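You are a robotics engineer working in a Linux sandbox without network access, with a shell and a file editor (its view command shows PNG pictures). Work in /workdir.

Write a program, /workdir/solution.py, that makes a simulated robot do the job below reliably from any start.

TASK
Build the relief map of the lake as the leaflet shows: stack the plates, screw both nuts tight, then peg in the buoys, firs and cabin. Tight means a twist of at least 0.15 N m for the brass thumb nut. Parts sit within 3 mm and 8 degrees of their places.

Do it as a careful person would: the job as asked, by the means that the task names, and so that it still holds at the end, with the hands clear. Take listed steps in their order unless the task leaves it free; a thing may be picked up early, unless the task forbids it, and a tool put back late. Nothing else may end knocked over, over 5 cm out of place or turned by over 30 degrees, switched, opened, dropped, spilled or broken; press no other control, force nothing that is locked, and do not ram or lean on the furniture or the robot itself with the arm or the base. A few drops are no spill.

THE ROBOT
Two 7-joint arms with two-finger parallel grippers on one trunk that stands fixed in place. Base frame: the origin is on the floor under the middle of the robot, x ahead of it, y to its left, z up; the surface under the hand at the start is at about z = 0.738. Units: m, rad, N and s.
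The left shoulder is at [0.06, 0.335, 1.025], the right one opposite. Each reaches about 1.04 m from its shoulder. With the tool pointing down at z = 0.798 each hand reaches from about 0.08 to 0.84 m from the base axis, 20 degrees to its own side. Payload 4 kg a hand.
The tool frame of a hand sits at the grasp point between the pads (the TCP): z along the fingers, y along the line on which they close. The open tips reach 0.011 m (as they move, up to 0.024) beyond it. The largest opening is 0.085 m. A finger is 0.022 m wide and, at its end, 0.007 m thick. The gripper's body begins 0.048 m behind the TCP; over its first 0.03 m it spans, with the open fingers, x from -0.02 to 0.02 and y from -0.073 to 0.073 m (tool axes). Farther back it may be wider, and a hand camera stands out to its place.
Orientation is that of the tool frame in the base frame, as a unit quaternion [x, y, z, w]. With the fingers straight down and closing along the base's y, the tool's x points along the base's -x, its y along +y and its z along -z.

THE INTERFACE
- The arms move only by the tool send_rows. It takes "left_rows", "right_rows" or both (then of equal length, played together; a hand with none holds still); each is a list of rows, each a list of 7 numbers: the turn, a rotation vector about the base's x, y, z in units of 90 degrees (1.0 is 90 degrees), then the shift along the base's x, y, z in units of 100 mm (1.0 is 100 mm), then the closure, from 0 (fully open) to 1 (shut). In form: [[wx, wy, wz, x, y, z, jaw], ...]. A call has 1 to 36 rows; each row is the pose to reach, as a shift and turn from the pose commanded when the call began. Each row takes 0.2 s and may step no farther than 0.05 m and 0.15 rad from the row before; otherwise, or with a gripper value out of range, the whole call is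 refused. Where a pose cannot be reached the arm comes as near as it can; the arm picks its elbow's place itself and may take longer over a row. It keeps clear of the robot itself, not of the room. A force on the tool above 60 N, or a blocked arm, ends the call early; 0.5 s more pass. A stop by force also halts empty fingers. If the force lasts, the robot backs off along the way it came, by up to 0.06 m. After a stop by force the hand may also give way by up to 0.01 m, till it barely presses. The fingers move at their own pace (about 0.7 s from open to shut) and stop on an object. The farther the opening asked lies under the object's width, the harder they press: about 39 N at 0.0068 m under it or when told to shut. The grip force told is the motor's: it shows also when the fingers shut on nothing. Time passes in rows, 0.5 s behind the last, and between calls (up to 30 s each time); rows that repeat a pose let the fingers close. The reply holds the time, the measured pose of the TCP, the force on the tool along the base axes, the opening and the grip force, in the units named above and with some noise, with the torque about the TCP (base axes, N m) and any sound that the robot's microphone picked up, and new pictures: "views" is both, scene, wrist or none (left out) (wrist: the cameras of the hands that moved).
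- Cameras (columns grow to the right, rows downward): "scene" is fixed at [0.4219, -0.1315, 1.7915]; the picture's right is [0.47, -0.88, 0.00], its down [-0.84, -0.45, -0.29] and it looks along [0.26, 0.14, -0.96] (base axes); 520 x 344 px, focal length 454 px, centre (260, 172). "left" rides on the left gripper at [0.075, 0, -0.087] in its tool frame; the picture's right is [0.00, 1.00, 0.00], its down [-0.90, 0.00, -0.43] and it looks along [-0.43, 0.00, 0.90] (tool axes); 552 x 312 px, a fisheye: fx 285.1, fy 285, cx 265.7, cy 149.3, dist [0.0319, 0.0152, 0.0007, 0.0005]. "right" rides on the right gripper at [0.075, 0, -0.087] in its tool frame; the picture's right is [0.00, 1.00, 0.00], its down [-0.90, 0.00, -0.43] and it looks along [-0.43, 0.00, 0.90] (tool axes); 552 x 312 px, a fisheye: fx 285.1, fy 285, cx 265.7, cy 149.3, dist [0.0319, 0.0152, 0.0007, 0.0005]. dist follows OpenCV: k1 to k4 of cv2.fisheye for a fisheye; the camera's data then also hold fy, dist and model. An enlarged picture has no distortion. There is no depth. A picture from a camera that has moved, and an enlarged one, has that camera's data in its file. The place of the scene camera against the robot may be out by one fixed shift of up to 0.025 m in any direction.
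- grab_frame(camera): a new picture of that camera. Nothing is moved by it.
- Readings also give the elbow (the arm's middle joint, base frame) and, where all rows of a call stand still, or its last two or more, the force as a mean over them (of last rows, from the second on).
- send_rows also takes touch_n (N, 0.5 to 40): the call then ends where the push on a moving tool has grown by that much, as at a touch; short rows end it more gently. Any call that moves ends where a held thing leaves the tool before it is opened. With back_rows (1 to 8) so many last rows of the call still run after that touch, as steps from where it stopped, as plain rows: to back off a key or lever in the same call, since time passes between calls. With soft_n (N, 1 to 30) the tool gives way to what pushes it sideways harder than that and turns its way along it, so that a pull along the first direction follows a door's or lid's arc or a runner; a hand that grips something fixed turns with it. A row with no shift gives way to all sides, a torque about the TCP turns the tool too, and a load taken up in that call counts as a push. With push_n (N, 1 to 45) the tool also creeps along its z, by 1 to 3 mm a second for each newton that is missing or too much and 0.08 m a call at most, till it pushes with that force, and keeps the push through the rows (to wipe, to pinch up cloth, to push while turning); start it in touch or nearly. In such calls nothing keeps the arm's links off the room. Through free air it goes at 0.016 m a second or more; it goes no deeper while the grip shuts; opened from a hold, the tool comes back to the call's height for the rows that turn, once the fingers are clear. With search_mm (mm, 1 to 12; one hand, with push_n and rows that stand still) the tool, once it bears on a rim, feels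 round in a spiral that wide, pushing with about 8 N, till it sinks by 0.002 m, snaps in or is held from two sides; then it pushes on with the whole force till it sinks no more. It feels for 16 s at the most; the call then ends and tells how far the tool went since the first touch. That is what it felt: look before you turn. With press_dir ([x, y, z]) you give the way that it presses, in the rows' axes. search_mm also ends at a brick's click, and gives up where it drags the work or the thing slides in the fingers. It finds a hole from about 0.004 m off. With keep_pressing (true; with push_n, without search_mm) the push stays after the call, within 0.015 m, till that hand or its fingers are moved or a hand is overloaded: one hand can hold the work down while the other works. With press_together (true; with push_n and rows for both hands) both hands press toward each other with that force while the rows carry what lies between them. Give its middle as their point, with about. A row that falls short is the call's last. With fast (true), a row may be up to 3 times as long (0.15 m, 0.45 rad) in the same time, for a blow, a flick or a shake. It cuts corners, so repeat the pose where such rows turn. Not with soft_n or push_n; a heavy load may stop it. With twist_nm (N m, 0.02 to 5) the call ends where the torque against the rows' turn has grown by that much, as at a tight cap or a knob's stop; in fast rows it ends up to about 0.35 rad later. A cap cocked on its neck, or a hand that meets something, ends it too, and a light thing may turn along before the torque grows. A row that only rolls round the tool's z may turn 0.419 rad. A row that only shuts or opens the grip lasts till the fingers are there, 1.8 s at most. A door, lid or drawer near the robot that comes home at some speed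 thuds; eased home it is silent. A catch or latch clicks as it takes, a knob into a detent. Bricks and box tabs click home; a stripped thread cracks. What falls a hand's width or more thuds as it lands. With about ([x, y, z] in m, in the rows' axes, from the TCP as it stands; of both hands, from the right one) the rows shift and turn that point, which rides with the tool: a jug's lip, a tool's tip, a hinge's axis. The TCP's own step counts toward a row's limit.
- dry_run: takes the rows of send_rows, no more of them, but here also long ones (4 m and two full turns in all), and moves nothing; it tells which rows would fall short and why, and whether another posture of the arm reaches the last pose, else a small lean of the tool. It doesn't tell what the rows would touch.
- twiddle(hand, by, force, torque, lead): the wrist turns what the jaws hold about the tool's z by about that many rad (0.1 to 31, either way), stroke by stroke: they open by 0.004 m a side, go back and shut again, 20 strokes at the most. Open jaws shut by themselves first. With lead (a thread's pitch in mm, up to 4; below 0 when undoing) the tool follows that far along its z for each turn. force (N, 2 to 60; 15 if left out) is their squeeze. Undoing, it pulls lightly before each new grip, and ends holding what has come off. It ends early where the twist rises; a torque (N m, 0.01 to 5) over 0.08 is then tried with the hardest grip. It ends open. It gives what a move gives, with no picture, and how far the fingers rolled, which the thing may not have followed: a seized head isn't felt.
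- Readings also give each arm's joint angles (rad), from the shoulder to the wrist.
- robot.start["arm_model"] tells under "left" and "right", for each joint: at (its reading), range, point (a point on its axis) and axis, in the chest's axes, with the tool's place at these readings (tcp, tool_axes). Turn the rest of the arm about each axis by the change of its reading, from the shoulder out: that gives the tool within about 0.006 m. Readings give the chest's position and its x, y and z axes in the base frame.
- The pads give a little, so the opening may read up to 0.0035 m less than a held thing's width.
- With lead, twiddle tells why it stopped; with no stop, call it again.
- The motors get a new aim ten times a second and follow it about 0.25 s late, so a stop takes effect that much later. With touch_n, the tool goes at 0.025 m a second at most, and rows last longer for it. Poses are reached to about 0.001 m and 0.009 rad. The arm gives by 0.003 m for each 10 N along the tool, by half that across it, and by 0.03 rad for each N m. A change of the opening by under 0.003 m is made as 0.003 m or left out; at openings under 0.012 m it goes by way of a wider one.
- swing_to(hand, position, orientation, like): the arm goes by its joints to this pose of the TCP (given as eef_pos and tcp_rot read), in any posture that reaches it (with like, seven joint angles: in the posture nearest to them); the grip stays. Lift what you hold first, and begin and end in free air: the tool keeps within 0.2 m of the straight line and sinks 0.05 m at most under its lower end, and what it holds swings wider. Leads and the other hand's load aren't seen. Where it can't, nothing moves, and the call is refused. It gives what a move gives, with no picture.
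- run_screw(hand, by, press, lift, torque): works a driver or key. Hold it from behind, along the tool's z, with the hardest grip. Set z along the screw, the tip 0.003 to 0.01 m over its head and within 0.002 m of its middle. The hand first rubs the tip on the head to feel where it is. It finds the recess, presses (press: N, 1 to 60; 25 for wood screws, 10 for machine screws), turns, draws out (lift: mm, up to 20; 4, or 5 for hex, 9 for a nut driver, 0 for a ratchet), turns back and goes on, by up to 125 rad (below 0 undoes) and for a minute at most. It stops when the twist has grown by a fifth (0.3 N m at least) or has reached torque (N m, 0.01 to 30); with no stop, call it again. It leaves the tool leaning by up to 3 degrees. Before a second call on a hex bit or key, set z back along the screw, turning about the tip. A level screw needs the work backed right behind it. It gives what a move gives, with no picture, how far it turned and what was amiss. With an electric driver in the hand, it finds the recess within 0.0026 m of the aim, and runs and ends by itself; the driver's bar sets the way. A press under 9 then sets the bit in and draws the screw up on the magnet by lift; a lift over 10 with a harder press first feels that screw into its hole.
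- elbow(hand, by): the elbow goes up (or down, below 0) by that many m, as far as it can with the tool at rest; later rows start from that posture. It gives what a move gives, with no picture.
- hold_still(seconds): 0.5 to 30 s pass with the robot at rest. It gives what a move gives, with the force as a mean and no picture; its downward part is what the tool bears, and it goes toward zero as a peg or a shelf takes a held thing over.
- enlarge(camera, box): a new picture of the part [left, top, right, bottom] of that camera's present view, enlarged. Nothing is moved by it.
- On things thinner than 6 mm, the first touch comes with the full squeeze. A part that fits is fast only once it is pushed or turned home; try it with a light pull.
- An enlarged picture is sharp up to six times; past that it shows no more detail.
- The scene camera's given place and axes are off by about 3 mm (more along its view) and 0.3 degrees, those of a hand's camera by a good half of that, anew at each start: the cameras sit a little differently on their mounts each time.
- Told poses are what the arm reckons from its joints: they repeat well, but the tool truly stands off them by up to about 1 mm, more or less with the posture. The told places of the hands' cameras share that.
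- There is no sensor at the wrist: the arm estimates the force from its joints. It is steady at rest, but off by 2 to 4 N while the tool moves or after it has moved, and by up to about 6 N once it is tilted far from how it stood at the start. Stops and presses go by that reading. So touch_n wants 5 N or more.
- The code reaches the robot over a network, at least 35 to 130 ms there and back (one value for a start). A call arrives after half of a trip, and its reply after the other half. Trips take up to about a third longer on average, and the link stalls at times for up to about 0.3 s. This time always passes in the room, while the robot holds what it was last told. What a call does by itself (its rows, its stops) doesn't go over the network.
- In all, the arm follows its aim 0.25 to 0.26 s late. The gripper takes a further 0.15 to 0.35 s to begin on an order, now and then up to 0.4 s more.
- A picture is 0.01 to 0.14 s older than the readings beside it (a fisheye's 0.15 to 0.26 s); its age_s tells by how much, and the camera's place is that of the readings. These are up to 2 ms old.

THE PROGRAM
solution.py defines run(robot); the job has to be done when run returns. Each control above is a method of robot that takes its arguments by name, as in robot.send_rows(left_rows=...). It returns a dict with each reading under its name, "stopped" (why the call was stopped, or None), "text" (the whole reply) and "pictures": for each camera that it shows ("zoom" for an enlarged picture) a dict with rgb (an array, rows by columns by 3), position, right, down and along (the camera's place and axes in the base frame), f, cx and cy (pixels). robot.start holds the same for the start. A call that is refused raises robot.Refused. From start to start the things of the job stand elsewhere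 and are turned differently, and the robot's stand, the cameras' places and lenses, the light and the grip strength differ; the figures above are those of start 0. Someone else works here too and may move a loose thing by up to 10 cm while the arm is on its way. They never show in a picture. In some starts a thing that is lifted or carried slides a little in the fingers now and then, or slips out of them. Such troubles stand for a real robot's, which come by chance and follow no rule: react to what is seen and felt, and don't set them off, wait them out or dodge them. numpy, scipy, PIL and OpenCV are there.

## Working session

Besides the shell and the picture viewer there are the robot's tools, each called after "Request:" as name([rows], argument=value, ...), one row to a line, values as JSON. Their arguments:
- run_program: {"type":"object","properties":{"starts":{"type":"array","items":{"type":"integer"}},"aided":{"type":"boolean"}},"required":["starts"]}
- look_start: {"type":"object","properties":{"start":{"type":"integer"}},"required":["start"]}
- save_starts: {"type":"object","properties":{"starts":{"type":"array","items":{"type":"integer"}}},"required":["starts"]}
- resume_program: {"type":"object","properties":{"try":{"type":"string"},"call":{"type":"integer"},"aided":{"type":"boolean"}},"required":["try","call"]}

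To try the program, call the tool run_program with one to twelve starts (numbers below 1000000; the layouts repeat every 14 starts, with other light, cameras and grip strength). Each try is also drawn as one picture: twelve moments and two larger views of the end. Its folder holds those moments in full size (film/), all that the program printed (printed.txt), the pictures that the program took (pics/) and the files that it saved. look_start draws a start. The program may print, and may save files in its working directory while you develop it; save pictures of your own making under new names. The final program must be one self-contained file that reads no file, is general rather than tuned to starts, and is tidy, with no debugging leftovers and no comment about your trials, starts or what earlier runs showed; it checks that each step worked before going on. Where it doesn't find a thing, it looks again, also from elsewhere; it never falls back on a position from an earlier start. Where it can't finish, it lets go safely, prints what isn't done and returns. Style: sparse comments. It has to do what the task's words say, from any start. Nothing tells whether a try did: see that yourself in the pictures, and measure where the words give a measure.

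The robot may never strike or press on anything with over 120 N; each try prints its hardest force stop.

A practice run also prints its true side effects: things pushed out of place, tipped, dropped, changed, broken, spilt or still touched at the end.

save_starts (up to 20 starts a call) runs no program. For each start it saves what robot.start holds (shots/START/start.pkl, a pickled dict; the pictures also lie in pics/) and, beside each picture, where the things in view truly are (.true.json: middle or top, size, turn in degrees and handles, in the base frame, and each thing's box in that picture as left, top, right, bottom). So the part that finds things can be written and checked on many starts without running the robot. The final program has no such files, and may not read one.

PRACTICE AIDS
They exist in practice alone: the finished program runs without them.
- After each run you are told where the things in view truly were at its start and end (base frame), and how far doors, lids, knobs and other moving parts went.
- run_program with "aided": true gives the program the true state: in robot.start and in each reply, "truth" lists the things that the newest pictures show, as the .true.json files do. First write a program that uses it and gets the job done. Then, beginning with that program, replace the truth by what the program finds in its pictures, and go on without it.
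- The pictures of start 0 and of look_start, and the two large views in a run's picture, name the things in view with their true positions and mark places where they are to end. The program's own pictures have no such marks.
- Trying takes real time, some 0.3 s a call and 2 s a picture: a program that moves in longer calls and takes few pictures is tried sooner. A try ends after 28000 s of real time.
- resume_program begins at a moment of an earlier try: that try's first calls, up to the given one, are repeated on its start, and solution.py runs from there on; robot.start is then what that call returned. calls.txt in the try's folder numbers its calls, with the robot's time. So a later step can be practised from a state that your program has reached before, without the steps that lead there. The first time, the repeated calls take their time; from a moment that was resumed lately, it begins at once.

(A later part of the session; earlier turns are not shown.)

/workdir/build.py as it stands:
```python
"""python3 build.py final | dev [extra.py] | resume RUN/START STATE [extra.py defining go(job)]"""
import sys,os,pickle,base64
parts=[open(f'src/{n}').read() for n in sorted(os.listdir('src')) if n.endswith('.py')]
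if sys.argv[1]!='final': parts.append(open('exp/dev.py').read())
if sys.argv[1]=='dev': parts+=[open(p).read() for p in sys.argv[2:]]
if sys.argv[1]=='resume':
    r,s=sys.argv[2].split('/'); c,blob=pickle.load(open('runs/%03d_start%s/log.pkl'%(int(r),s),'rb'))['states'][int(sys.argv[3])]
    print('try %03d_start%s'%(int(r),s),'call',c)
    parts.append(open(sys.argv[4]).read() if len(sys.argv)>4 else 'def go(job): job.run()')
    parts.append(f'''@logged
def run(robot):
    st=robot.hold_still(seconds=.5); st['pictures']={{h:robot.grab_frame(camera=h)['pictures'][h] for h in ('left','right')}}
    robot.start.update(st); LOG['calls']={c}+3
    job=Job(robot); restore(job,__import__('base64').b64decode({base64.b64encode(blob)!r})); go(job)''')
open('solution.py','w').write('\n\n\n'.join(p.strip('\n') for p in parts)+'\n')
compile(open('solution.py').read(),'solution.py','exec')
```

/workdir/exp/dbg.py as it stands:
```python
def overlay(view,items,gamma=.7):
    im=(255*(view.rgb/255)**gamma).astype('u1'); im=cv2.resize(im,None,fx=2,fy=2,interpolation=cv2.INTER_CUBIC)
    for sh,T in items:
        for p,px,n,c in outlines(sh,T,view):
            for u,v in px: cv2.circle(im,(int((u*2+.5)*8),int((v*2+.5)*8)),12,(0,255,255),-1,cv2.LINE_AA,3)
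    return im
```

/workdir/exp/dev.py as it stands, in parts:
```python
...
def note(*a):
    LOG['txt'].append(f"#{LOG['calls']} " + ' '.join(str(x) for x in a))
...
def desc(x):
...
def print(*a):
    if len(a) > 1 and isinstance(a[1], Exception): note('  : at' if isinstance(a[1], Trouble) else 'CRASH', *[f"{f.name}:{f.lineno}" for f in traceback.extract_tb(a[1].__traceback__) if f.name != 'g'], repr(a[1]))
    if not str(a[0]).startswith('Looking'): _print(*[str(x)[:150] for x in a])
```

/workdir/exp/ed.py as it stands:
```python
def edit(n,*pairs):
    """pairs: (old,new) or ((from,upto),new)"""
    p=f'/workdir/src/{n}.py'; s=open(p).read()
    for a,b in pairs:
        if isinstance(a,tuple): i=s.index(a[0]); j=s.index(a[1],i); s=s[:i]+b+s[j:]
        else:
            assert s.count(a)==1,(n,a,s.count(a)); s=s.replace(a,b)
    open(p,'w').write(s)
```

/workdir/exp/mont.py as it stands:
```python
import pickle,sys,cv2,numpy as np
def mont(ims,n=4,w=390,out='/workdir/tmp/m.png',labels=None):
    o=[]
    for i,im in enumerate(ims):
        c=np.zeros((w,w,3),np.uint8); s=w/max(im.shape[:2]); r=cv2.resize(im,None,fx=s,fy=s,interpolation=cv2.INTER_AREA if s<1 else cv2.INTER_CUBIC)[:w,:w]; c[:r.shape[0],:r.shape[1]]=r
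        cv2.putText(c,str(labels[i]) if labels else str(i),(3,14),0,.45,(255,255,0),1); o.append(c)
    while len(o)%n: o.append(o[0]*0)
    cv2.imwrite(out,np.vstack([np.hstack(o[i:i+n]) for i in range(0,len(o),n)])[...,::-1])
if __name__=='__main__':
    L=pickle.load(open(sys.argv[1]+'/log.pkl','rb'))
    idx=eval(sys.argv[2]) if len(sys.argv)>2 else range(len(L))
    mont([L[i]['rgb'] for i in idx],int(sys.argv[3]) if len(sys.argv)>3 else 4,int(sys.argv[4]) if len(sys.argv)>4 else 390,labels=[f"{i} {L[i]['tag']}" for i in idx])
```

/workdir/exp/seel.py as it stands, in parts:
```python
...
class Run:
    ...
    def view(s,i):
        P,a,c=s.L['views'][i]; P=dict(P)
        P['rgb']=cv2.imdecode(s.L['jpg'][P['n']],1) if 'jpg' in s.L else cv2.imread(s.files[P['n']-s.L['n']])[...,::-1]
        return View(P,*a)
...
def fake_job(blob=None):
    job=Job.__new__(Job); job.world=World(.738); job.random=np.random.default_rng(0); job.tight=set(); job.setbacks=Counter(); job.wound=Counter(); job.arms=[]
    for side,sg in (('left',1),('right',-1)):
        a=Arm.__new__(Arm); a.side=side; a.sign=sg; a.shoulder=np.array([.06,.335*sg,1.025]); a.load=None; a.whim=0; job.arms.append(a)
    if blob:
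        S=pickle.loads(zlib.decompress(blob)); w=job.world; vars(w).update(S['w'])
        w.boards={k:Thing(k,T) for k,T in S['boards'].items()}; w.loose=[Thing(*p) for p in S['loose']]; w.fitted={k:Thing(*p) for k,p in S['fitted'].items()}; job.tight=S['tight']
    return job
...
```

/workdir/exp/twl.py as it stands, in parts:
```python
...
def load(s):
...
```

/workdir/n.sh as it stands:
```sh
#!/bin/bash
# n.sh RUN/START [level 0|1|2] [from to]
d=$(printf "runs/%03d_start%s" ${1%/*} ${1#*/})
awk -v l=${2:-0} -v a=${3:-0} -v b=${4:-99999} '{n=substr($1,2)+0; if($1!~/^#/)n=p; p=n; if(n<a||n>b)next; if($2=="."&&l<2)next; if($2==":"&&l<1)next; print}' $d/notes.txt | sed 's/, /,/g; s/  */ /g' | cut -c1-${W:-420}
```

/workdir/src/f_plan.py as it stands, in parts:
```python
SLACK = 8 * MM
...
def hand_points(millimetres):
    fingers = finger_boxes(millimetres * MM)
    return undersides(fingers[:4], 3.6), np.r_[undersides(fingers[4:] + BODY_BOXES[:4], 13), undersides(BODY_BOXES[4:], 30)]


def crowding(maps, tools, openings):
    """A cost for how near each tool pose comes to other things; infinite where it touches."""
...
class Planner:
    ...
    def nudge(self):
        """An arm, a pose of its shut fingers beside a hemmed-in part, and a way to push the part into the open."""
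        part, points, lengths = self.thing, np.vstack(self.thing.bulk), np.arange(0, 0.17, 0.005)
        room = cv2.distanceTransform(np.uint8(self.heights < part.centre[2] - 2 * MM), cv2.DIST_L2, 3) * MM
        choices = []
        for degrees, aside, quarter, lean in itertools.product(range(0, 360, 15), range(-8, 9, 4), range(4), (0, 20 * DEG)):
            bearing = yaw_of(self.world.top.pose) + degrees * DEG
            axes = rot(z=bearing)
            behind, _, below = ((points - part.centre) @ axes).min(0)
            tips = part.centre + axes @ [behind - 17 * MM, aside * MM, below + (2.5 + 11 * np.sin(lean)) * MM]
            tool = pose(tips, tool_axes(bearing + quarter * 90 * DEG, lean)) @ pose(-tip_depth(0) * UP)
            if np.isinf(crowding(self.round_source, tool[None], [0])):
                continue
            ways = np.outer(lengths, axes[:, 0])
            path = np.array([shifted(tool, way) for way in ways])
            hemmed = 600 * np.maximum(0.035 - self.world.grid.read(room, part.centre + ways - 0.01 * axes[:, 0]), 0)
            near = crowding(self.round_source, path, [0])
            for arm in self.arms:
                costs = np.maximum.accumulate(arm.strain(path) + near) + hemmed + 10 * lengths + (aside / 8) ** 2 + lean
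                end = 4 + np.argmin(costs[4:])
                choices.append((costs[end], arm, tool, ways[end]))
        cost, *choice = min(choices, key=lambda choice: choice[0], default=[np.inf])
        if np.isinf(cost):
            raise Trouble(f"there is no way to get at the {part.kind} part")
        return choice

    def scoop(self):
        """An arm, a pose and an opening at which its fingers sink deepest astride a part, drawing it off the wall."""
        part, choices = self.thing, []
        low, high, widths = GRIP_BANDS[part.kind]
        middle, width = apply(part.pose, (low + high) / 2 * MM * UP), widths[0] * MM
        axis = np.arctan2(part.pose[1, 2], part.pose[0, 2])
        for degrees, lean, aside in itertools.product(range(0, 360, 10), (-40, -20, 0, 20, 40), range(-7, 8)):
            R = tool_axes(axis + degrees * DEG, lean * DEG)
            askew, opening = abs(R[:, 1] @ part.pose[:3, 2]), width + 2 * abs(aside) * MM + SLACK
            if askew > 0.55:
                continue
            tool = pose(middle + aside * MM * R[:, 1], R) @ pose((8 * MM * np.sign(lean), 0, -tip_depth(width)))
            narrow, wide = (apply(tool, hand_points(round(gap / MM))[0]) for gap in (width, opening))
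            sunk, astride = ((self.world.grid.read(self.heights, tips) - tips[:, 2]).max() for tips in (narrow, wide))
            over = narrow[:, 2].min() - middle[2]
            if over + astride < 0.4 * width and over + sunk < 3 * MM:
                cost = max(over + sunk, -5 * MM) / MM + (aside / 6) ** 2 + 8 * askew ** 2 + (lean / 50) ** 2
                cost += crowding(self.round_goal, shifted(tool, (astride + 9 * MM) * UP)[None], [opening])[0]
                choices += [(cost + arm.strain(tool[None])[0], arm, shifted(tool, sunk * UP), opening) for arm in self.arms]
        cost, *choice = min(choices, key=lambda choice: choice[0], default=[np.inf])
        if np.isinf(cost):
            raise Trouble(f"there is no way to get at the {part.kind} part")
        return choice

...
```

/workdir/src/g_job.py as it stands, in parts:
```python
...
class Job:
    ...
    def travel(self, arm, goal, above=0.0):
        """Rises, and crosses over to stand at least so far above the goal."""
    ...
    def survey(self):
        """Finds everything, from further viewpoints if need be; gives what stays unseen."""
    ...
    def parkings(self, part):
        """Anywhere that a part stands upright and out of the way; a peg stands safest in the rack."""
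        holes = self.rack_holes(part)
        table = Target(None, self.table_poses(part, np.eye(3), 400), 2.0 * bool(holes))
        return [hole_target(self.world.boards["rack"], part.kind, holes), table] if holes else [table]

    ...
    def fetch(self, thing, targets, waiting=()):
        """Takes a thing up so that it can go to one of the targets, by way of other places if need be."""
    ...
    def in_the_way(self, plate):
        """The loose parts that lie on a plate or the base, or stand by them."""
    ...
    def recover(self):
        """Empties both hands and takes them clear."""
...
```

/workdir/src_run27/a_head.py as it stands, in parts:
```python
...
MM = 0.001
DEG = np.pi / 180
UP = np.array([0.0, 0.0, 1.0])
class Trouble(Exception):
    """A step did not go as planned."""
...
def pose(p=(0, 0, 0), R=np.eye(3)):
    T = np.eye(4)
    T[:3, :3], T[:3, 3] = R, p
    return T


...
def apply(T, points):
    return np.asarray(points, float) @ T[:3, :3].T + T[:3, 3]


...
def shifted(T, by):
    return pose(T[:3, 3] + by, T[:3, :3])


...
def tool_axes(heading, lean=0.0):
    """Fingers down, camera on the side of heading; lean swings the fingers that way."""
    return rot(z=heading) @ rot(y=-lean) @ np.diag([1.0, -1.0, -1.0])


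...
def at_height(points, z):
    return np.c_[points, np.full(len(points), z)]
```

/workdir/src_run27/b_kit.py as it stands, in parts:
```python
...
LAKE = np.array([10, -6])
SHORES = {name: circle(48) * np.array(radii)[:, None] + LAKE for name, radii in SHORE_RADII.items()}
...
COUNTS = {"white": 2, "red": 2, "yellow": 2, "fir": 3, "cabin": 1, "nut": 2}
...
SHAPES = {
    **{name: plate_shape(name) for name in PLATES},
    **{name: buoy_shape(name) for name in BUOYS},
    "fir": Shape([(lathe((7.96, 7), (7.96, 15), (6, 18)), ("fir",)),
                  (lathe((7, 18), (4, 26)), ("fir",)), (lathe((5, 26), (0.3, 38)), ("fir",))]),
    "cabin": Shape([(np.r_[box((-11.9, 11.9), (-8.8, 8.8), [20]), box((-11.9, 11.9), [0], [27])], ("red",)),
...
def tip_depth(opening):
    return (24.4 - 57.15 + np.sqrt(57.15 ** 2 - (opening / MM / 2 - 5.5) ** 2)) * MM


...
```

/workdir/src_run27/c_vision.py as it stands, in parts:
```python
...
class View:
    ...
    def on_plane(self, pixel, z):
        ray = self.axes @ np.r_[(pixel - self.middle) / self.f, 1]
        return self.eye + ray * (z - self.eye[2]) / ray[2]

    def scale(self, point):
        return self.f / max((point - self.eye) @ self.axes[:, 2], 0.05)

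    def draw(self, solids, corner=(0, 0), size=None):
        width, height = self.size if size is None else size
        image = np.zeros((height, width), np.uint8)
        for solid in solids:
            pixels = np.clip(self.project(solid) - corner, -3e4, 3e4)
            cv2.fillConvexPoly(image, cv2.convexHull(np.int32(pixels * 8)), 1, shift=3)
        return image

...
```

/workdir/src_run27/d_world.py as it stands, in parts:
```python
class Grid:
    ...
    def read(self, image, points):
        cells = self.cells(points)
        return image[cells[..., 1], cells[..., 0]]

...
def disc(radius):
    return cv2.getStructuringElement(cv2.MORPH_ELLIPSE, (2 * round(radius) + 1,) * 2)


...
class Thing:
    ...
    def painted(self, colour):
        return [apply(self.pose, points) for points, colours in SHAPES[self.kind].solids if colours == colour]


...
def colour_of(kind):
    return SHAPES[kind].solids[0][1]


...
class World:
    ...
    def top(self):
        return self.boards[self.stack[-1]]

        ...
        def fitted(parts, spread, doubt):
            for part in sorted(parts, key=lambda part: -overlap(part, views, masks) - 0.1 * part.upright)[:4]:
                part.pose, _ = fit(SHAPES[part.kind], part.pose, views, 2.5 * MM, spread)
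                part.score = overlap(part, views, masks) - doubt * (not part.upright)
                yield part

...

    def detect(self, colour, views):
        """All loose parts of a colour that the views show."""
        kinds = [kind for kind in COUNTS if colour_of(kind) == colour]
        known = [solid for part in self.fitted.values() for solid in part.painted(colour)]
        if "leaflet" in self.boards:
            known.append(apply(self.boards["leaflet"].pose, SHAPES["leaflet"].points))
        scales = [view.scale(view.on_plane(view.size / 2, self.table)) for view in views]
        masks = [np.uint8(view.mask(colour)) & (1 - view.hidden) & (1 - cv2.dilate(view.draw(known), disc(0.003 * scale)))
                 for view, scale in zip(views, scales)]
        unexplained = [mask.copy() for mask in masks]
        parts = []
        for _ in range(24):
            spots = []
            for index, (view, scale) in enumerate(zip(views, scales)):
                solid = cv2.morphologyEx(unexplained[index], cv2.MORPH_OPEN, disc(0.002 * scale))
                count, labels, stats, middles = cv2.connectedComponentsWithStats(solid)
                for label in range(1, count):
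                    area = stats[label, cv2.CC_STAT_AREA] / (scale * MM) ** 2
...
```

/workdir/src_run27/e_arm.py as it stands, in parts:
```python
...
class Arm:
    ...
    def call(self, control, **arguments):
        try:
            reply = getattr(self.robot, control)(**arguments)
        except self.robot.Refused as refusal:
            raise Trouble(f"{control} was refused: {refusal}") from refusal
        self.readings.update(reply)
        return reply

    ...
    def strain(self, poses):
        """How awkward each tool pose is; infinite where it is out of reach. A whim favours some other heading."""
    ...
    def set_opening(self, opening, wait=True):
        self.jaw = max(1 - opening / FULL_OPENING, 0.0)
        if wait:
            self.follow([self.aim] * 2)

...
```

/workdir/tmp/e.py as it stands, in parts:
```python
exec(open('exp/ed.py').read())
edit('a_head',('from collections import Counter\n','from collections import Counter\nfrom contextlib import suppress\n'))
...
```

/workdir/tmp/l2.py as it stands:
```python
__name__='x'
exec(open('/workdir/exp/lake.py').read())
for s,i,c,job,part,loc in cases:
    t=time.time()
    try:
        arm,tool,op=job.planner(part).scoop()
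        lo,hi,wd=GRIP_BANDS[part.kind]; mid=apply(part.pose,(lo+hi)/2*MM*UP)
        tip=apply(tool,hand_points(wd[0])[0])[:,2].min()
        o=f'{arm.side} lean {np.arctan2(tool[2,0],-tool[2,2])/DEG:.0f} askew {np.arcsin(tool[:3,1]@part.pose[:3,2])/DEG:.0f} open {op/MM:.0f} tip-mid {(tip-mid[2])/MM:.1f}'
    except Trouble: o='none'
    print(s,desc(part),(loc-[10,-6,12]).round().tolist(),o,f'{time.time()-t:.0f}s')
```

```bash
cd /workdir && python3 - <<'EOF'
exec(open('exp/ed.py').read())
edit('f_plan',(('''        for degrees, lean, aside in itertools.product(range(0, 360, 10), (-40''','''        cost, *choice = min(choices, key=lambda choice: choice[0], default=[np.inf])
        if np.isinf(cost):
            raise Trouble(f"there is no way to get at the {part.kind} part")
        return choice

    def detour'''),'''        for degrees, lean, aside, along in itertools.product(range(0, 360, 10), range(-40, 41, 20), range(-7, 8), (-4, 0, 4)):
            R = tool_axes(axis + degrees * DEG, lean * DEG)
            askew, opening = abs(R[:, 1] @ part.pose[:3, 2]), width + 2 * abs(aside) * MM + SLACK
            if askew > 0.55:
                continue
            corner = middle + (aside * R[:, 1] + along * np.cross(R[:, 1], UP)) * MM
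            tool = pose(corner, R) @ pose((9 * MM * np.sign(lean), 0, -tip_depth(width)))
            narrow, wide = (apply(tool, hand_points(round(gap / MM))[0]) for gap in (width - MM, opening))
            sunk, astride = ((self.world.grid.read(self.heights, tips) - tips[:, 2]).max() for tips in (narrow, wide))
            over = narrow[:, 2].min() - middle[2]
            if over + astride < 0.4 * width and over + sunk < 3 * MM:
                cost = max(over + sunk, -4 * MM) / MM + (aside / 6) ** 2 + (along / 4) ** 2 + 8 * askew ** 2 + (lean / 50) ** 2
                cost += crowding(self.round_goal, shifted(tool, (astride + 9 * MM) * UP)[None], [opening])[0]
                choices += [(cost + arm.strain(tool[None])[0], arm, shifted(tool, sunk * UP), opening) for arm in self.arms]
'''))
EOF
python3 tmp/l2.py
cat > exp/r11.py <<'EOF'
CAP=6000
def go(job):
    w=job.world; rng=np.random.default_rng(3)
    def truth(kind,near):
        t=job.arms[0].call('grab_frame',camera='scene')['truth']; t=t if isinstance(t,list) else sum(t.values(),[])
        n=sorted([x for x in t if kind in x['name'] and 'plate' not in x['name']],key=lambda x:np.linalg.norm(np.array(x['centre'])-near))
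        return [((apply(inverse(w.boards['base'].pose),x['centre'])/MM-[10,-6,12]).round().tolist(),x.get('tilt')) for x in n[:1]]
    for kind in ('red','fir','yellow','white','fir','red','cabin','yellow','fir'):
        lake=apply(w.top.pose,np.r_[LAKE,0]*MM)
        try:
            part=min([p for p in w.loose if p.kind==kind],key=lambda p:not p.upright)
            plan=job.fetch(part,job.parkings(part)); arm=plan.arm
            R=arm.aim[:3,:3] if part.upright else tool_axes(0,20*DEG)
            T=pose(lake+rng.uniform(-1,1,3)*[.015,.025,0],tool_axes(rng.uniform(-.6,.6),20*DEG))@pose(-apply(arm.load.hold,SHAPES[kind].centre))
            job.travel(arm,T); arm.set_opening(arm.load.width+.02); arm.load=None; note('X DROP',kind)
        except Trouble as e: note('X',e)
        for k in range(5):
            job.recover(); job.survey(); c=job.in_the_way(w.top)
            note('X seen',[(desc(p),(apply(inverse(w.boards['base'].pose),p.centre)/MM-[10,-6,12]).round().tolist()) for p in c],'truth',truth(kind,lake))
            if not c or k==4: break
            for a in job.arms: a.whim=rng.uniform(0,.7)*(k>0)
            try: job.scoop(c[0]); note('X scooped')
            except Trouble as e: note('X',e)
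        if c: break
EOF
python3 build.py resume 26/57 10 exp/r11.py
```

```text
64 nut@[723, 33, 762]tilt90 [-4.0, 5.0, 11.0] left lean -40 askew -10 open 31 tip-mid -4.9 1s
65 nut@[722, 93, 769]tilt90 [-4.0, -2.0, 10.0] left lean 20 askew -10 open 35 tip-mid -5.5 2s
66 white@[760, 26, 753]tilt90 [-8.0, 1.0, 6.0] right lean -40 askew -0 open 26 tip-mid -4.3 1s
66 yellow@[738, 7, 754]tilt65 [1.0, -12.0, 15.0] left lean 20 askew -0 open 26 tip-mid -4.0 1s
66 white@[737, 44, 753]tilt90 [-2.0, 3.0, 6.0] right lean 20 askew 30 open 20 tip-mid 2.5 0s
66 fir@[748, 1, 762]tilt76 [21.0, -11.0, 19.0] left lean 20 askew 10 open 30 tip-mid -4.8 1s
66 fir@[778, 80, 770]tilt45 [-58.0, 52.0, 40.0] left lean -40 askew 33 open 36 tip-mid -5.7 1s
67 fir@[742, 59, 800]tilt105 [-56.0, 29.0, 29.0] left lean -40 askew -10 open 24 tip-mid -4.7 1s
71 fir@[726, 101, 758]tilt76 [-14.0, -5.0, 14.0] left lean 20 askew 29 open 26 tip-mid -3.6 1s
71 fir@[703, 91, 766]tilt90 [6.0, 10.0, 16.0] left lean -40 askew -20 open 30 tip-mid -4.2 1s
72 nut@[762, 96, 786]tilt90 [8.0, 43.0, 34.0] left lean -40 askew -10 open 35 tip-mid -4.2 2s
72 nut@[760, 72, 786]tilt90 [18.0, 41.0, 34.0] left lean 20 askew -10 open 39 tip-mid -4.3 2s
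72 white@[724, 116, 758]tilt90 [-2.0, -5.0, 6.0] left lean -40 askew -20 open 22 tip-mid 1.9 1s
72 yellow@[713, 73, 757]tilt90 [5.0, 5.0, 6.0] right lean 20 askew 0 open 20 tip-mid 2.8 1s
72 fir@[740, 88, 771]tilt105 [22.0, 5.0, 13.0] left lean 20 askew 29 open 34 tip-mid -4.5 1s
try 026_start57 call 591
```

Request:
resume_program(try="026_start57", call=591, aided=true)

```text
start 57: the program ran to its end; ended at 2400 s after 467 calls; force stops 0; side effects: none; picture: runs/031_start57/film.png
truly, at the start (base frame, m): purple contour plate middle [0.773, 0.362, 0.747], turned -94.0 degrees; blue contour plate middle [0.455, -0.16, 0.747], turned 17.0 degrees; teal contour plate middle [0.536, 0.373, 0.747], turned -102.0 degrees; green contour plate middle [0.766, -0.132, 0.747], turned -79.0 degrees; red buoy peg middle [0.827, 0.122, 0.76], turned -87.0 degrees; red buoy peg middle [0.537, 0.364, 0.749], turned -177.0 degrees; yellow buoy peg middle [0.631, 0.316, 0.749], turned -95.0 degrees; yellow buoy peg middle [0.831, -0.205, 0.768], turned -88.0 degrees; white buoy peg middle [0.573, 0.243, 0.749], turned 161.0 degrees; white buoy peg middle [0.581, 0.303, 0.768], turned -172.0 degrees; little fir middle [0.623, 0.109, 0.762], turned -56.0 degrees; little fir middle [0.621, -0.097, 0.762], turned -121.0 degrees; little fir middle [0.633, -0.034, 0.762], turned 80.0 degrees; little cabin middle [0.516, -0.143, 0.764], turned -106.0 degrees; brass thumb nut middle [0.674, -0.325, 0.75], turned -103.0 degrees; brass thumb nut middle [0.617, -0.295, 0.75], turned -115.0 degrees
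truly, at the end (base frame, m): purple contour plate middle [0.725, 0.114, 0.761], turned -93.0 degrees; blue contour plate middle [0.725, 0.114, 0.769], turned -93.0 degrees; teal contour plate middle [0.725, 0.114, 0.777], turned -93.0 degrees; green contour plate middle [0.724, 0.115, 0.785], turned -93.0 degrees; red buoy peg middle [0.481, -0.028, 0.749], turned -178.0 degrees; red buoy peg middle [0.537, 0.364, 0.749], turned -177.0 degrees; yellow buoy peg middle [0.631, 0.316, 0.749], turned -95.0 degrees; yellow buoy peg middle [0.569, 0.028, 0.749], turned -25.0 degrees; white buoy peg middle [0.572, 0.242, 0.749], turned 162.0 degrees; white buoy peg middle [0.724, 0.112, 0.766], turned 19.0 degrees; little fir middle [0.623, 0.109, 0.762], turned -56.0 degrees; little fir middle [0.542, -0.026, 0.751], turned -50.0 degrees; little fir middle [0.633, -0.034, 0.762], turned 80.0 degrees; little cabin middle [0.691, 0.45, 0.757], turned -75.0 degrees; brass thumb nut middle [0.674, 0.202, 0.796], turned 88.0 degrees; brass thumb nut middle [0.775, 0.027, 0.796], turned 24.0 degrees
```

```bash
cd /workdir && grep " X " runs/031_start57/notes.txt | cut -c1-200; tail -1 runs/031_start57/notes.txt | cut -c1-300
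```

```text
#605 X DROP red
#628 X seen [('red@[715, 111, 763]tilt90', [14.0, 3.0, 7.0])] truth [([9.0, 1.0, 8.0], 75)]
#643 X scooped
#667 X seen [] truth [([147.0, -229.0, -8.0], 90)]
#678 X DROP fir
#701 X seen [('fir@[739, 102, 765]tilt90', [0.0, -3.0, 8.0])] truth [([0.0, -0.0, 10.0], 91)]
#716 X scooped
#740 X seen [] truth [([2.0, -96.0, 5.0], 0)]
#751 X DROP yellow
#774 X seen [('yellow@[717, 111, 763]tilt90', [13.0, 6.0, 6.0])] truth [([8.0, 2.0, 8.0], 75)]
#778 X the yellow part is not where it was
#801 X seen [('yellow@[717, 111, 763]tilt90', [13.0, 6.0, 6.0])] truth [([8.0, 2.0, 8.0], 75)]
#805 X the yellow part is not where it was
#828 X seen [('yellow@[717, 111, 763]tilt90', [13.0, 6.0, 6.0])] truth [([8.0, 2.0, 8.0], 75)]
#832 X the yellow part is not where it was
#855 X seen [('yellow@[717, 111, 763]tilt90', [13.0, 6.0, 6.0])] truth [([8.0, 2.0, 8.0], 75)]
#871 X scooped
#895 X seen [] truth [([86.0, -145.0, -8.0], 90)]
#906 X DROP white
#929 X seen [('white@[721, 143, 771]tilt90', [-19.0, -7.0, 14.0])] truth [([-22.0, -7.0, 14.0], 90)]
#938 X the fingers missed the white buoy
#963 X seen [('white@[720, 143, 771]tilt90', [-18.0, -8.0, 14.0])] truth [([-21.0, -7.0, 14.0], 90)]
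#972 X the fingers missed the white buoy
#997 X seen [('white@[720, 140, 771]tilt90', [-15.0, -7.0, 14.0])] truth [([-18.0, -6.0, 14.0], 90)]
#1006 X the fingers missed the white buoy
#1031 X seen [('white@[716, 115, 807]tilt159', [-16.0, -2.0, 32.0])] truth [([-7.0, 4.0, 10.0], 115)]
#1035 X the white part is not where it was
#1058 X seen [('white@[724, 127, 762]tilt90', [-1.0, 5.0, 6.0])] truth [([-7.0, 4.0, 10.0], 115)]
#1058 X seen [('white@[724, 127, 762]tilt90', [-1.0, 5.0, 6.0])] truth [([-7.0, 4.0, 10.0], 115)]
```

```bash
cd /workdir && cat exp/crop.py | head -30; W=150 ./n.sh 31/57 2 929 940 | grep -v -E " : fit|TEXT|world" | cut -c1-170; C=752-779 R=0.035 python3 exp/crop.py 31/57 721,098,765
```

```text
"""crop.py RUN/START x,y,z ... : crops of first-survey views (or calls A-B via env C) round points"""
exec(open('/workdir/exp/seel.py').read())
r=Run(sys.argv[1]); lo,hi=map(int,os.environ.get('C',f"0-{r.L['states'][1][0]}").split('-'))
pad={i for f in r.L['fits'] if f[0]=='pads' for i in f[3]}
ids=[i for i,v in enumerate(r.L['views']) if lo<=v[2]<=hi and i not in pad and i+1 not in pad]; V=[r.view(i) for i in ids]; ims=[];lab=[]
for a in sys.argv[2:]:
    P=np.array(eval(a))*MM
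    for i,v in zip(ids,V):
        p=v.project(P); h=int(v.scale(P)*float(os.environ.get('R',.025)))
        if np.all((p>0)&(p<552)):
            ims.append(np.hstack([cv2.resize(cv2.getRectSubPix(I.astype('u1'),(2*h,2*h),tuple(np.round(p).astype(float))),(150,150),interpolation=0) for I in (v.rgb,labim(v))])); cv2.putText(ims[-1],str(i),(2,12),0,.45,(255,255,0))
ims=ims[:16]; ims+=[ims[0]*0]*(-len(ims)%4); cv2.imwrite('/workdir/tmp/m.png',np.vstack([np.hstack(ims[i:i+4]) for i in range(0,len(ims),4)])[...,::-1])
#929 . l grab_frame t None [470.0,460.1,1029.7] F None T None w 85.3 None 
#929 X seen [('white@[721,143,771]tilt90',[-19.0,-7.0,14.0])] truth [([-22.0,-7.0,14.0],90)]
#930 . l rows23 t 2151.5 [746.1,123.9,842.8] F [-0.4,1.1,-0.8] T [-0.06,0.0,0.08] w 85.3 0.1 
#932 . l rows8 t 2153.8 [688.1,136.7,842.7] F [0.9,-0.4,-0.2] T [0.09,0.13,0.0] w 85.3 0.0 
#933 refine_part white@[698,124,763]tilt90 (,) = 2s
#934 . l rows21 t 2161.3 [711.7,121.2,844.7] F [-0.2,1.6,-1.4] T [-0.24,-0.19,-0.16] w 20.4 0.0 
#935 . l rows32 {'touch_n': 6} t 2167.2 [711.9,121.1,802.5] F [0.9,-0.1,0.4] T [0.0,0.09,-0.03] w 20.4 0.1 stopped in row 26 (left hand): the force on
#935 press 0.0020 6 = 0.0132 0s
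#936 . l rows2 t 2168.5 [711.8,121.1,802.7] F [1.1,-0.2,-0.2] T [0.08,0.01,-0.02] w 13.7 0.4 
#937 . l rows11 {'touch_n': 6} t 2170.3 [712.4,120.9,802.9] F [0.7,0.6,0.1] T [-0.08,-0.02,0.03] w 13.2 0.0 stopped in row 5 (left hand): the force on
#937 press 0.0020 6 = 0.0136 0s
#938 . l rows2 t 2171.7 [712.4,120.9,802.8] F [0.4,1.5,0.0] T [-0.14,-0.03,0.01] w 0.0 22.3 
#938 TROUBLE the fingers missed the white buoy
#938 X the fingers missed the white buoy
#938 RECOVER
#939 . l rows2 t 2173.1 [711.4,121.3,802.8] F [-0.9,1.3,-0.6] T [-0.14,-0.17,-0.01] w 6.1 0.1 
#940 . l rows6 t 2174.9 [712.1,121.1,832.2] F [-0.2,0.8,-1.2] T [-0.09,-0.15,-0.04] w 6.1 0.0 Traceback (most recent call last):
  File "/workdir/exp/crop.py", line 7, in <module>
    P=np.array(eval(a))*MM
               ~~~~^^^
  File "<string>", line 1
    721,098,765
        ^
SyntaxError: leading zeros in decimal integer literals are not permitted; use an 0o prefix for octal integers
```

View /workdir/tmp/m.png

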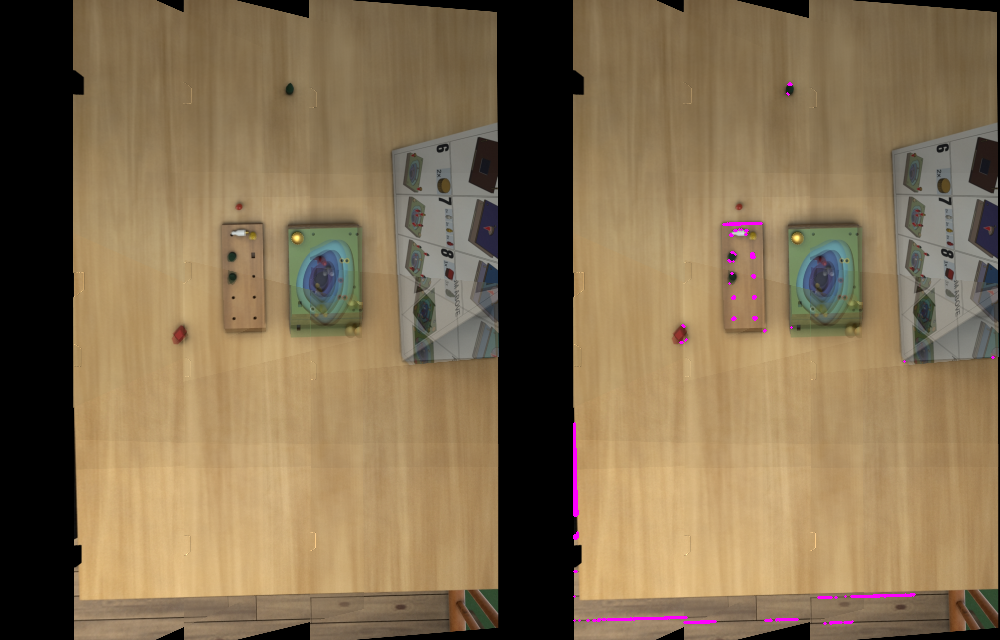

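```bash
cd /workdir && C=760-779 R=0.035 python3 exp/crop.py 31/57 721,98,765 && cp tmp/m.png tmp/a.png && C=920-934 R=0.035 python3 exp/crop.py 31/57 714,128,771 && python3 -c "
import cv2,numpy as np
cv2.imwrite('tmp/m.png',np.vstack([cv2.imread('tmp/a.png'),cv2.imread('tmp/m.png')]))"; sed -n 1,120p src/c_vision.py
```

```text
# Mean and spread of log(R/G), log(B/G) and log(G), with the table as the white balance.
TABLE_TONE = np.array([0.26, -0.48, 4.85])
COLOURS = [
    ("wood", (0.27, -0.49, 4.80), (0.05, 0.07, 0.40)),
    ("purple", (0.13, 0.26, 4.15), (0.06, 0.10, 0.40)),
    ("blue", (-0.20, 0.17, 4.55), (0.07, 0.08, 0.40)),
    ("teal", (-0.28, -0.13, 4.85), (0.07, 0.07, 0.35)),
    ("green", (-0.07, -0.55, 4.75), (0.055, 0.08, 0.30)),
    ("green", (-0.055, -0.48, 4.10), (0.035, 0.06, 0.22)),
    ("fir", (-0.26, -0.47, 3.65), (0.11, 0.14, 0.38)),
    ("red", (1.08, -0.40, 3.70), (0.17, 0.22, 0.50)),
    ("white", (0.12, -0.22, 4.95), (0.05, 0.07, 0.28)),
    ("yellow", (0.27, -1.35, 4.70), (0.08, 0.19, 0.35)),
    ("brass", (0.26, -0.85, 5.05), (0.06, 0.09, 0.30)),
    ("knurl", (0.52, -1.15, 4.25), (0.10, 0.22, 0.35)),
    ("walnut", (0.34, -0.27, 4.10), (0.09, 0.08, 0.35)),
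    ("brown", (0.45, -0.55, 3.55), (0.14, 0.16, 0.35)),
    ("patch", (0.03, 0.08, 3.95), (0.05, 0.07, 0.30)),
    ("grey", (0.11, -0.18, 3.65), (0.08, 0.13, 0.42)),
]
COLOUR_NAMES = [name for name, _, _ in COLOURS]


def tone_of(rgb):
    log = np.log(rgb + 6)
    return np.stack([log[..., 0] - log[..., 1], log[..., 2] - log[..., 1], log[..., 1]], -1)


def sharpened(image):
    """Gives each pixel on a blurred edge the value of the nearer side."""
    steepness = np.sqrt(sum(np.square(slope).sum(-1) for slope in np.gradient(image, axis=(0, 1))))
    uphill = np.array(np.gradient(cv2.GaussianBlur(steepness, (0, 0), 1)))
    rows, columns = np.indices(steepness.shape, np.float32) - 2.2 * uphill / (np.linalg.norm(uphill, axis=0) + 0.1)
    return cv2.remap(image, columns, rows, cv2.INTER_LINEAR, borderMode=cv2.BORDER_REPLICATE)


def white_balance(view):
    """How the commonest wood-like tone in the view differs from the table's."""
    tones = tone_of(cv2.blur(view.rgb, (7, 7)))[view.hidden == 0][::17] - TABLE_TONE
    balance = np.zeros(3)
    for width in (3, 2, 1, 1, 1):
        weights = np.exp(-np.square((tones - balance) / np.array([0.08, 0.12, 0.3]) / width).sum(1))
        balance = np.average(tones, 0, weights + 1e-12)
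    return balance


def camera_pose(picture):
    return pose(picture["position"], rot(*rotvec(np.c_[picture["right"], picture["down"], picture["along"]])))


class View:
    """A pinhole picture, the poses of tool and camera, and the solids that hide parts of it."""

    def __init__(self, picture, tool, mount, balance, hand):
        camera = tool @ mount
        self.tool = tool
        self.rgb = picture["rgb"].astype(np.float32)
        self.f = picture["f"]
        self.middle = np.array([picture["cx"], picture["cy"]]) - 0.5
        self.size = np.array(self.rgb.shape[1::-1])
        self.eye, self.axes = camera[:3, 3], camera[:3, :3]
        self.balance, self.hand = balance, hand

    def behind(self, solids):
        view = copy.copy(self)
        view.hidden = self.hidden | cv2.dilate(self.draw(solids), np.ones((7, 7), np.uint8))
        view.labels = self.labels
        return view

    def project(self, points):
        local = (points - self.eye) @ self.axes
        return self.middle + self.f * local[..., :2] / np.maximum(local[..., 2:], 0.005)

    def on_plane(self, pixel, z):
        ray = self.axes @ np.r_[(pixel - self.middle) / self.f, 1]
        return self.eye + ray * (z - self.eye[2]) / ray[2]

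    def scale(self, point):
        return self.f / max((point - self.eye) @ self.axes[:, 2], 0.05)

    def draw(self, solids, corner=(0, 0), size=None):
        width, height = self.size if size is None else size
        image = np.zeros((height, width), np.uint8)
        for solid in solids:
            pixels = np.clip(self.project(solid) - corner, -3e4, 3e4)
            cv2.fillConvexPoly(image, cv2.convexHull(np.int32(pixels * 8)), 1, shift=3)
        return image

    @cached_property
    def hidden(self):
        margin = 2 * int(self.f * 0.003) + 5
        return cv2.dilate(self.draw(self.hand), np.ones((margin, margin), np.uint8))

    def shows(self, pixels, border=4):
        inside = np.all((pixels > border) & (pixels < self.size - 1 - border), -1)
        column, row = np.moveaxis(np.clip(pixels + 0.5, 0, self.size - 1).astype(int), -1, 0)
        return inside & (self.hidden[row, column] == 0)

    @cached_property
    def labels(self):
        tone = tone_of(sharpened(cv2.GaussianBlur(self.rgb, (0, 0), 0.9))) - self.balance.astype(np.float32)
        costs = [np.square((tone - np.float32(mean)) / np.float32(spread)).sum(-1) + 2 * np.log(spread).sum()
                 for _, mean, spread in COLOURS]
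        labels = np.uint8(np.argmin(costs, 0))
        wood, green, yellow, brass, knurl = map(COLOUR_NAMES.index, ("wood", "green", "yellow", "brass", "knurl"))
        # Highlights on brass lose their colour, and those on yellow paint look like brass.
        count, glares = cv2.connectedComponents(np.uint8((tone[..., 2] > 5.1) & np.isin(labels, (wood, green))))
        rims = np.int32(cv2.dilate(np.float32(glares), np.ones((5, 5))))[glares == 0]
        votes = np.bincount(rims, np.isin(labels, (yellow, brass, knurl))[glares == 0] - 0.4, count)
        labels[(glares > 0) & (votes[glares] > 0)] = brass
        labels[(labels == brass) & (cv2.blur(np.float32(labels == yellow), (13, 13)) > 0.2)] = yellow
        return labels

    def mask(self, colours):
        return cv2.LUT(self.labels, np.resize(np.float32([name in colours for name in COLOUR_NAMES]), 256))

    def find_edges(self, pixels, normals, colours, span):
        """Offsets along the outward normals at which a region of these colours ends; nan for none."""
        steps = np.arange(-round(span) - 6, round(span) + 6.1, 0.5)
        line = pixels[:, None] + steps[None, :, None] * normals[:, None]
```

View /workdir/tmp/m.png

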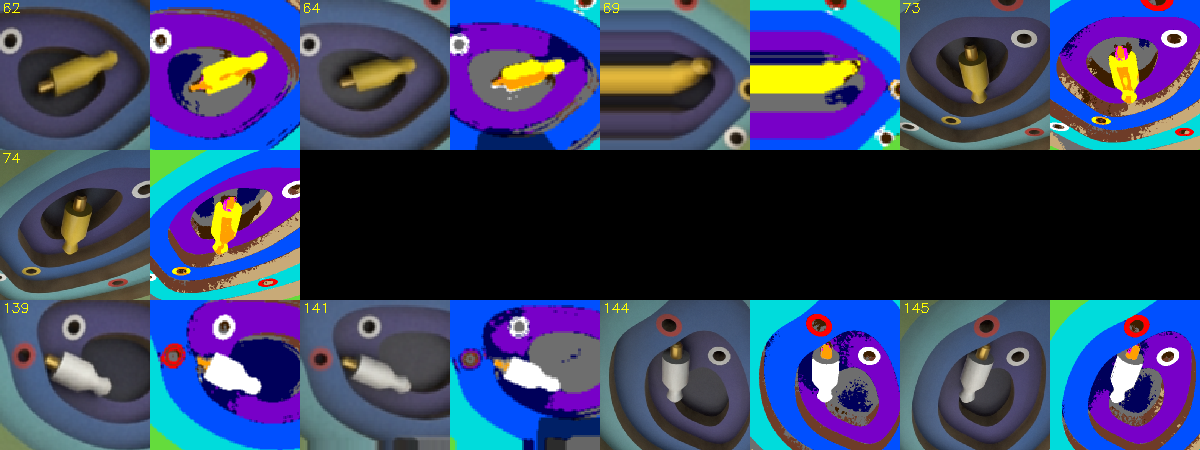

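```bash
cd /workdir && python3 - <<'EOF'
exec(open('exp/ed.py').read())
edit('d_world',(('''    def detect(self''','''        unexplained = [mask.copy()'''),'''    def loose_colour(self, colour, view, scale):
        """Where a view shows a colour that nothing fixed accounts for."""
        known = [solid for part in self.fitted.values() for solid in part.painted(colour)]
        if "leaflet" in self.boards:
            known.append(apply(self.boards["leaflet"].pose, SHAPES["leaflet"].points))
        mask, gloss, shade = (np.uint8(view.mask(names)) for names in (colour, ("brass",), ("grey",)))
        if "yellow" in colour:
            mask |= gloss & cv2.morphologyEx(mask, cv2.MORPH_CLOSE, disc(0.003 * scale))
        if "blue" in self.stack:
            mask &= 1 - shade * view.draw([apply(self.boards["blue"].pose, at_height(SHORES["blue"], 0) * MM)])
        return mask & (1 - view.hidden) & (1 - cv2.dilate(view.draw(known), disc(0.003 * scale)))

    def detect(self, colour, views):
        """All loose parts of a colour that the views show."""
        kinds = [kind for kind in COUNTS if colour_of(kind) == colour]
        scales = [view.scale(view.on_plane(view.size / 2, self.table)) for view in views]
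        masks = [self.loose_colour(colour, view, scale) for view, scale in zip(views, scales)]
'''))
EOF
cat > exp/det.py <<'EOF'
"""det.py RUN/START kind a-b ... : detect on the views of those calls"""
exec(open('/workdir/exp/seel.py').read())
r=Run(sys.argv[1]); kind=sys.argv[2]
for a in sys.argv[3:]:
    lo,hi=map(int,a.split('-')); V=[r.view(i) for i,v in enumerate(r.L['views']) if lo<=v[2]<=hi]
    w=fake_job([b for c,b in r.L['states'] if c<=hi+1][-1]).world
    print(a,len(V),[(desc(p),(apply(inverse(w.boards['base'].pose),apply(p.pose,[0,0,{'nut':.007,'cabin':.0135,'fir':.019}.get(p.kind,.017)]))/MM-[10,-6,12]).round().tolist(),round(p.score,2)) for p in w.detect(colour_of(kind),V)])
EOF
python3 exp/det.py 31/57 yellow 752-774 775-778 802-805 829-832; python3 exp/det.py 31/57 white 907-929 930-934 964-968 998-1002 1009-1031 1032-1035; python3 exp/det.py 27/73 nut 482-503;  python3 exp/det.py 27/64 nut 407-428 480-501; W=600 ./n.sh 27/73 0 481 545 | grep world | cut -c1-200; python3 exp/det.py 27/65 nut 464-485 660-681
```

```text
752-774 12 [('yellow@[649, 315, 750]tilt90', [-205.0, -100.0, -7.0], np.float64(0.8)), ('yellow@[717, 112, 763]tilt90', [10.0, 4.0, 7.0], np.float64(0.74))]
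775-778 2 [('yellow@[871, -77, 750]tilt90', [182.0, 148.0, -7.0], np.float64(0.76)), ('yellow@[837, -93, 750]tilt90', [196.0, 113.0, -7.0], np.float64(0.74)), ('yellow@[716, 112, 761]tilt77', [9.0, 3.0, 8.0], np.float64(0.7))]
802-805 2 [('yellow@[870, -77, 750]tilt90', [181.0, 147.0, -7.0], np.float64(0.76)), ('yellow@[803, -107, 750]tilt90', [197.0, 110.0, -7.0], np.float64(0.74)), ('yellow@[715, 113, 761]tilt74', [7.0, 2.0, 9.0], np.float64(0.73))]
829-832 2 [('yellow@[870, -76, 750]tilt90', [181.0, 147.0, -7.0], np.float64(0.73)), ('yellow@[836, -95, 750]tilt90', [198.0, 113.0, -7.0], np.float64(0.73)), ('yellow@[715, 113, 760]tilt74', [7.0, 2.0, 8.0], np.float64(0.68))]
907-929 12 [('white@[568, 226, 750]tilt90', [-128.0, -154.0, -7.0], np.float64(0.85)), ('white@[721, 143, 771]tilt90', [-22.0, -6.0, 14.0], np.float64(0.73))]
930-934 2 [('white@[719, 141, 771]tilt90', [-20.0, -8.0, 14.0], np.float64(0.66))]
964-968 2 [('white@[718, 140, 771]tilt90', [-18.0, -8.0, 14.0], np.float64(0.66)), ('white@[689, 61, 788]tilt90', [33.0, -37.0, 31.0], np.float64(0.47))]
998-1002 2 [('white@[718, 137, 771]tilt90', [-15.0, -7.0, 14.0], np.float64(0.66)), ('white@[688, 58, 787]tilt90', [35.0, -38.0, 30.0], np.float64(0.45))]
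1009-1031 12 [('white@[568, 226, 750]tilt90', [-128.0, -154.0, -6.0], np.float64(0.81)), ('white@[727, 127, 773]tilt116', [-6.0, 5.0, 9.0], np.float64(0.61))]
1032-1035 2 [('white@[721, 98, 757]tilt60', [-7.0, 4.0, 9.0], np.float64(0.55)), ('white@[742, -26, 750]tilt90', [127.0, 14.0, -6.0], np.float64(0.48)), ('white@[651, 29, 750]tilt90', [65.0, -70.0, -6.0], np.float64(0.47))]
482-503 12 []
407-428 12 [('nut@[723, 33, 762]tilt90', [-4.0, 5.0, 11.0], np.float64(0.58))]
480-501 12 [('nut@[715, 37, 762]tilt90', [-4.0, 6.0, 11.0], np.float64(0.58))]
#543 world 0.7473 purple@[748,39,759] blue@[748,39,767] teal@[747,39,775] green@[747,39,783] base@[747,39,747] rack@[583,48,745] leaflet@[887,-27,748] white@[567,133,752] white@[560,7,752] cabin@[444,
464-485 12 []
660-681 12 [('nut@[799, -12, 745]', [103.0, 69.0, -6.0], np.float64(0.49))]
```

```bash
cd /workdir && C=482-525 R=0.03 python3 exp/crop.py 27/73 741,29,768 && cp tmp/m.png tmp/a.png && C=464-485 R=0.03 python3 exp/crop.py 27/65 722,93,769 && cp tmp/m.png tmp/b.png && C=660-690 R=0.03 python3 exp/crop.py 27/65 800,-12,754 && python3 -c "
import cv2,numpy as np
cv2.imwrite('tmp/m.png',np.vstack([cv2.imread('tmp/%s.png'%n) for n in 'abm']))"; W=170 ./n.sh 27/68 0 536 645 | grep -v world | cut -c1-170 | head -30
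```

```text
#536 SOUND {'heard': 'thud'}
#536 TROUBLE DROP nut gap
#536 RECOVER
#558 survey = () 7s
#558 SCREW (85,55)
#558 plan nut@[615,205,743] () = [left c1.2 g0.5 w21 h-0 l20 -> base [775,85] h-13 l20] 0s
#562 refine_part nut@[616,204,743] (,) = 1s
#562 TAKE nut@[616,204,743] [left c1.2 g0.5 w21 h-1 l20 -> base [775,85] h-13 l20]
#577 press 0.0012 10 = 0.0012 0s
#616 TROUBLE the fingers missed the nut
#616 RECOVER
#639 survey = () 7s
#639 SCREW (85,55)
#643 TROUBLE the nut is not to be seen on its post
#643 RECOVER
```

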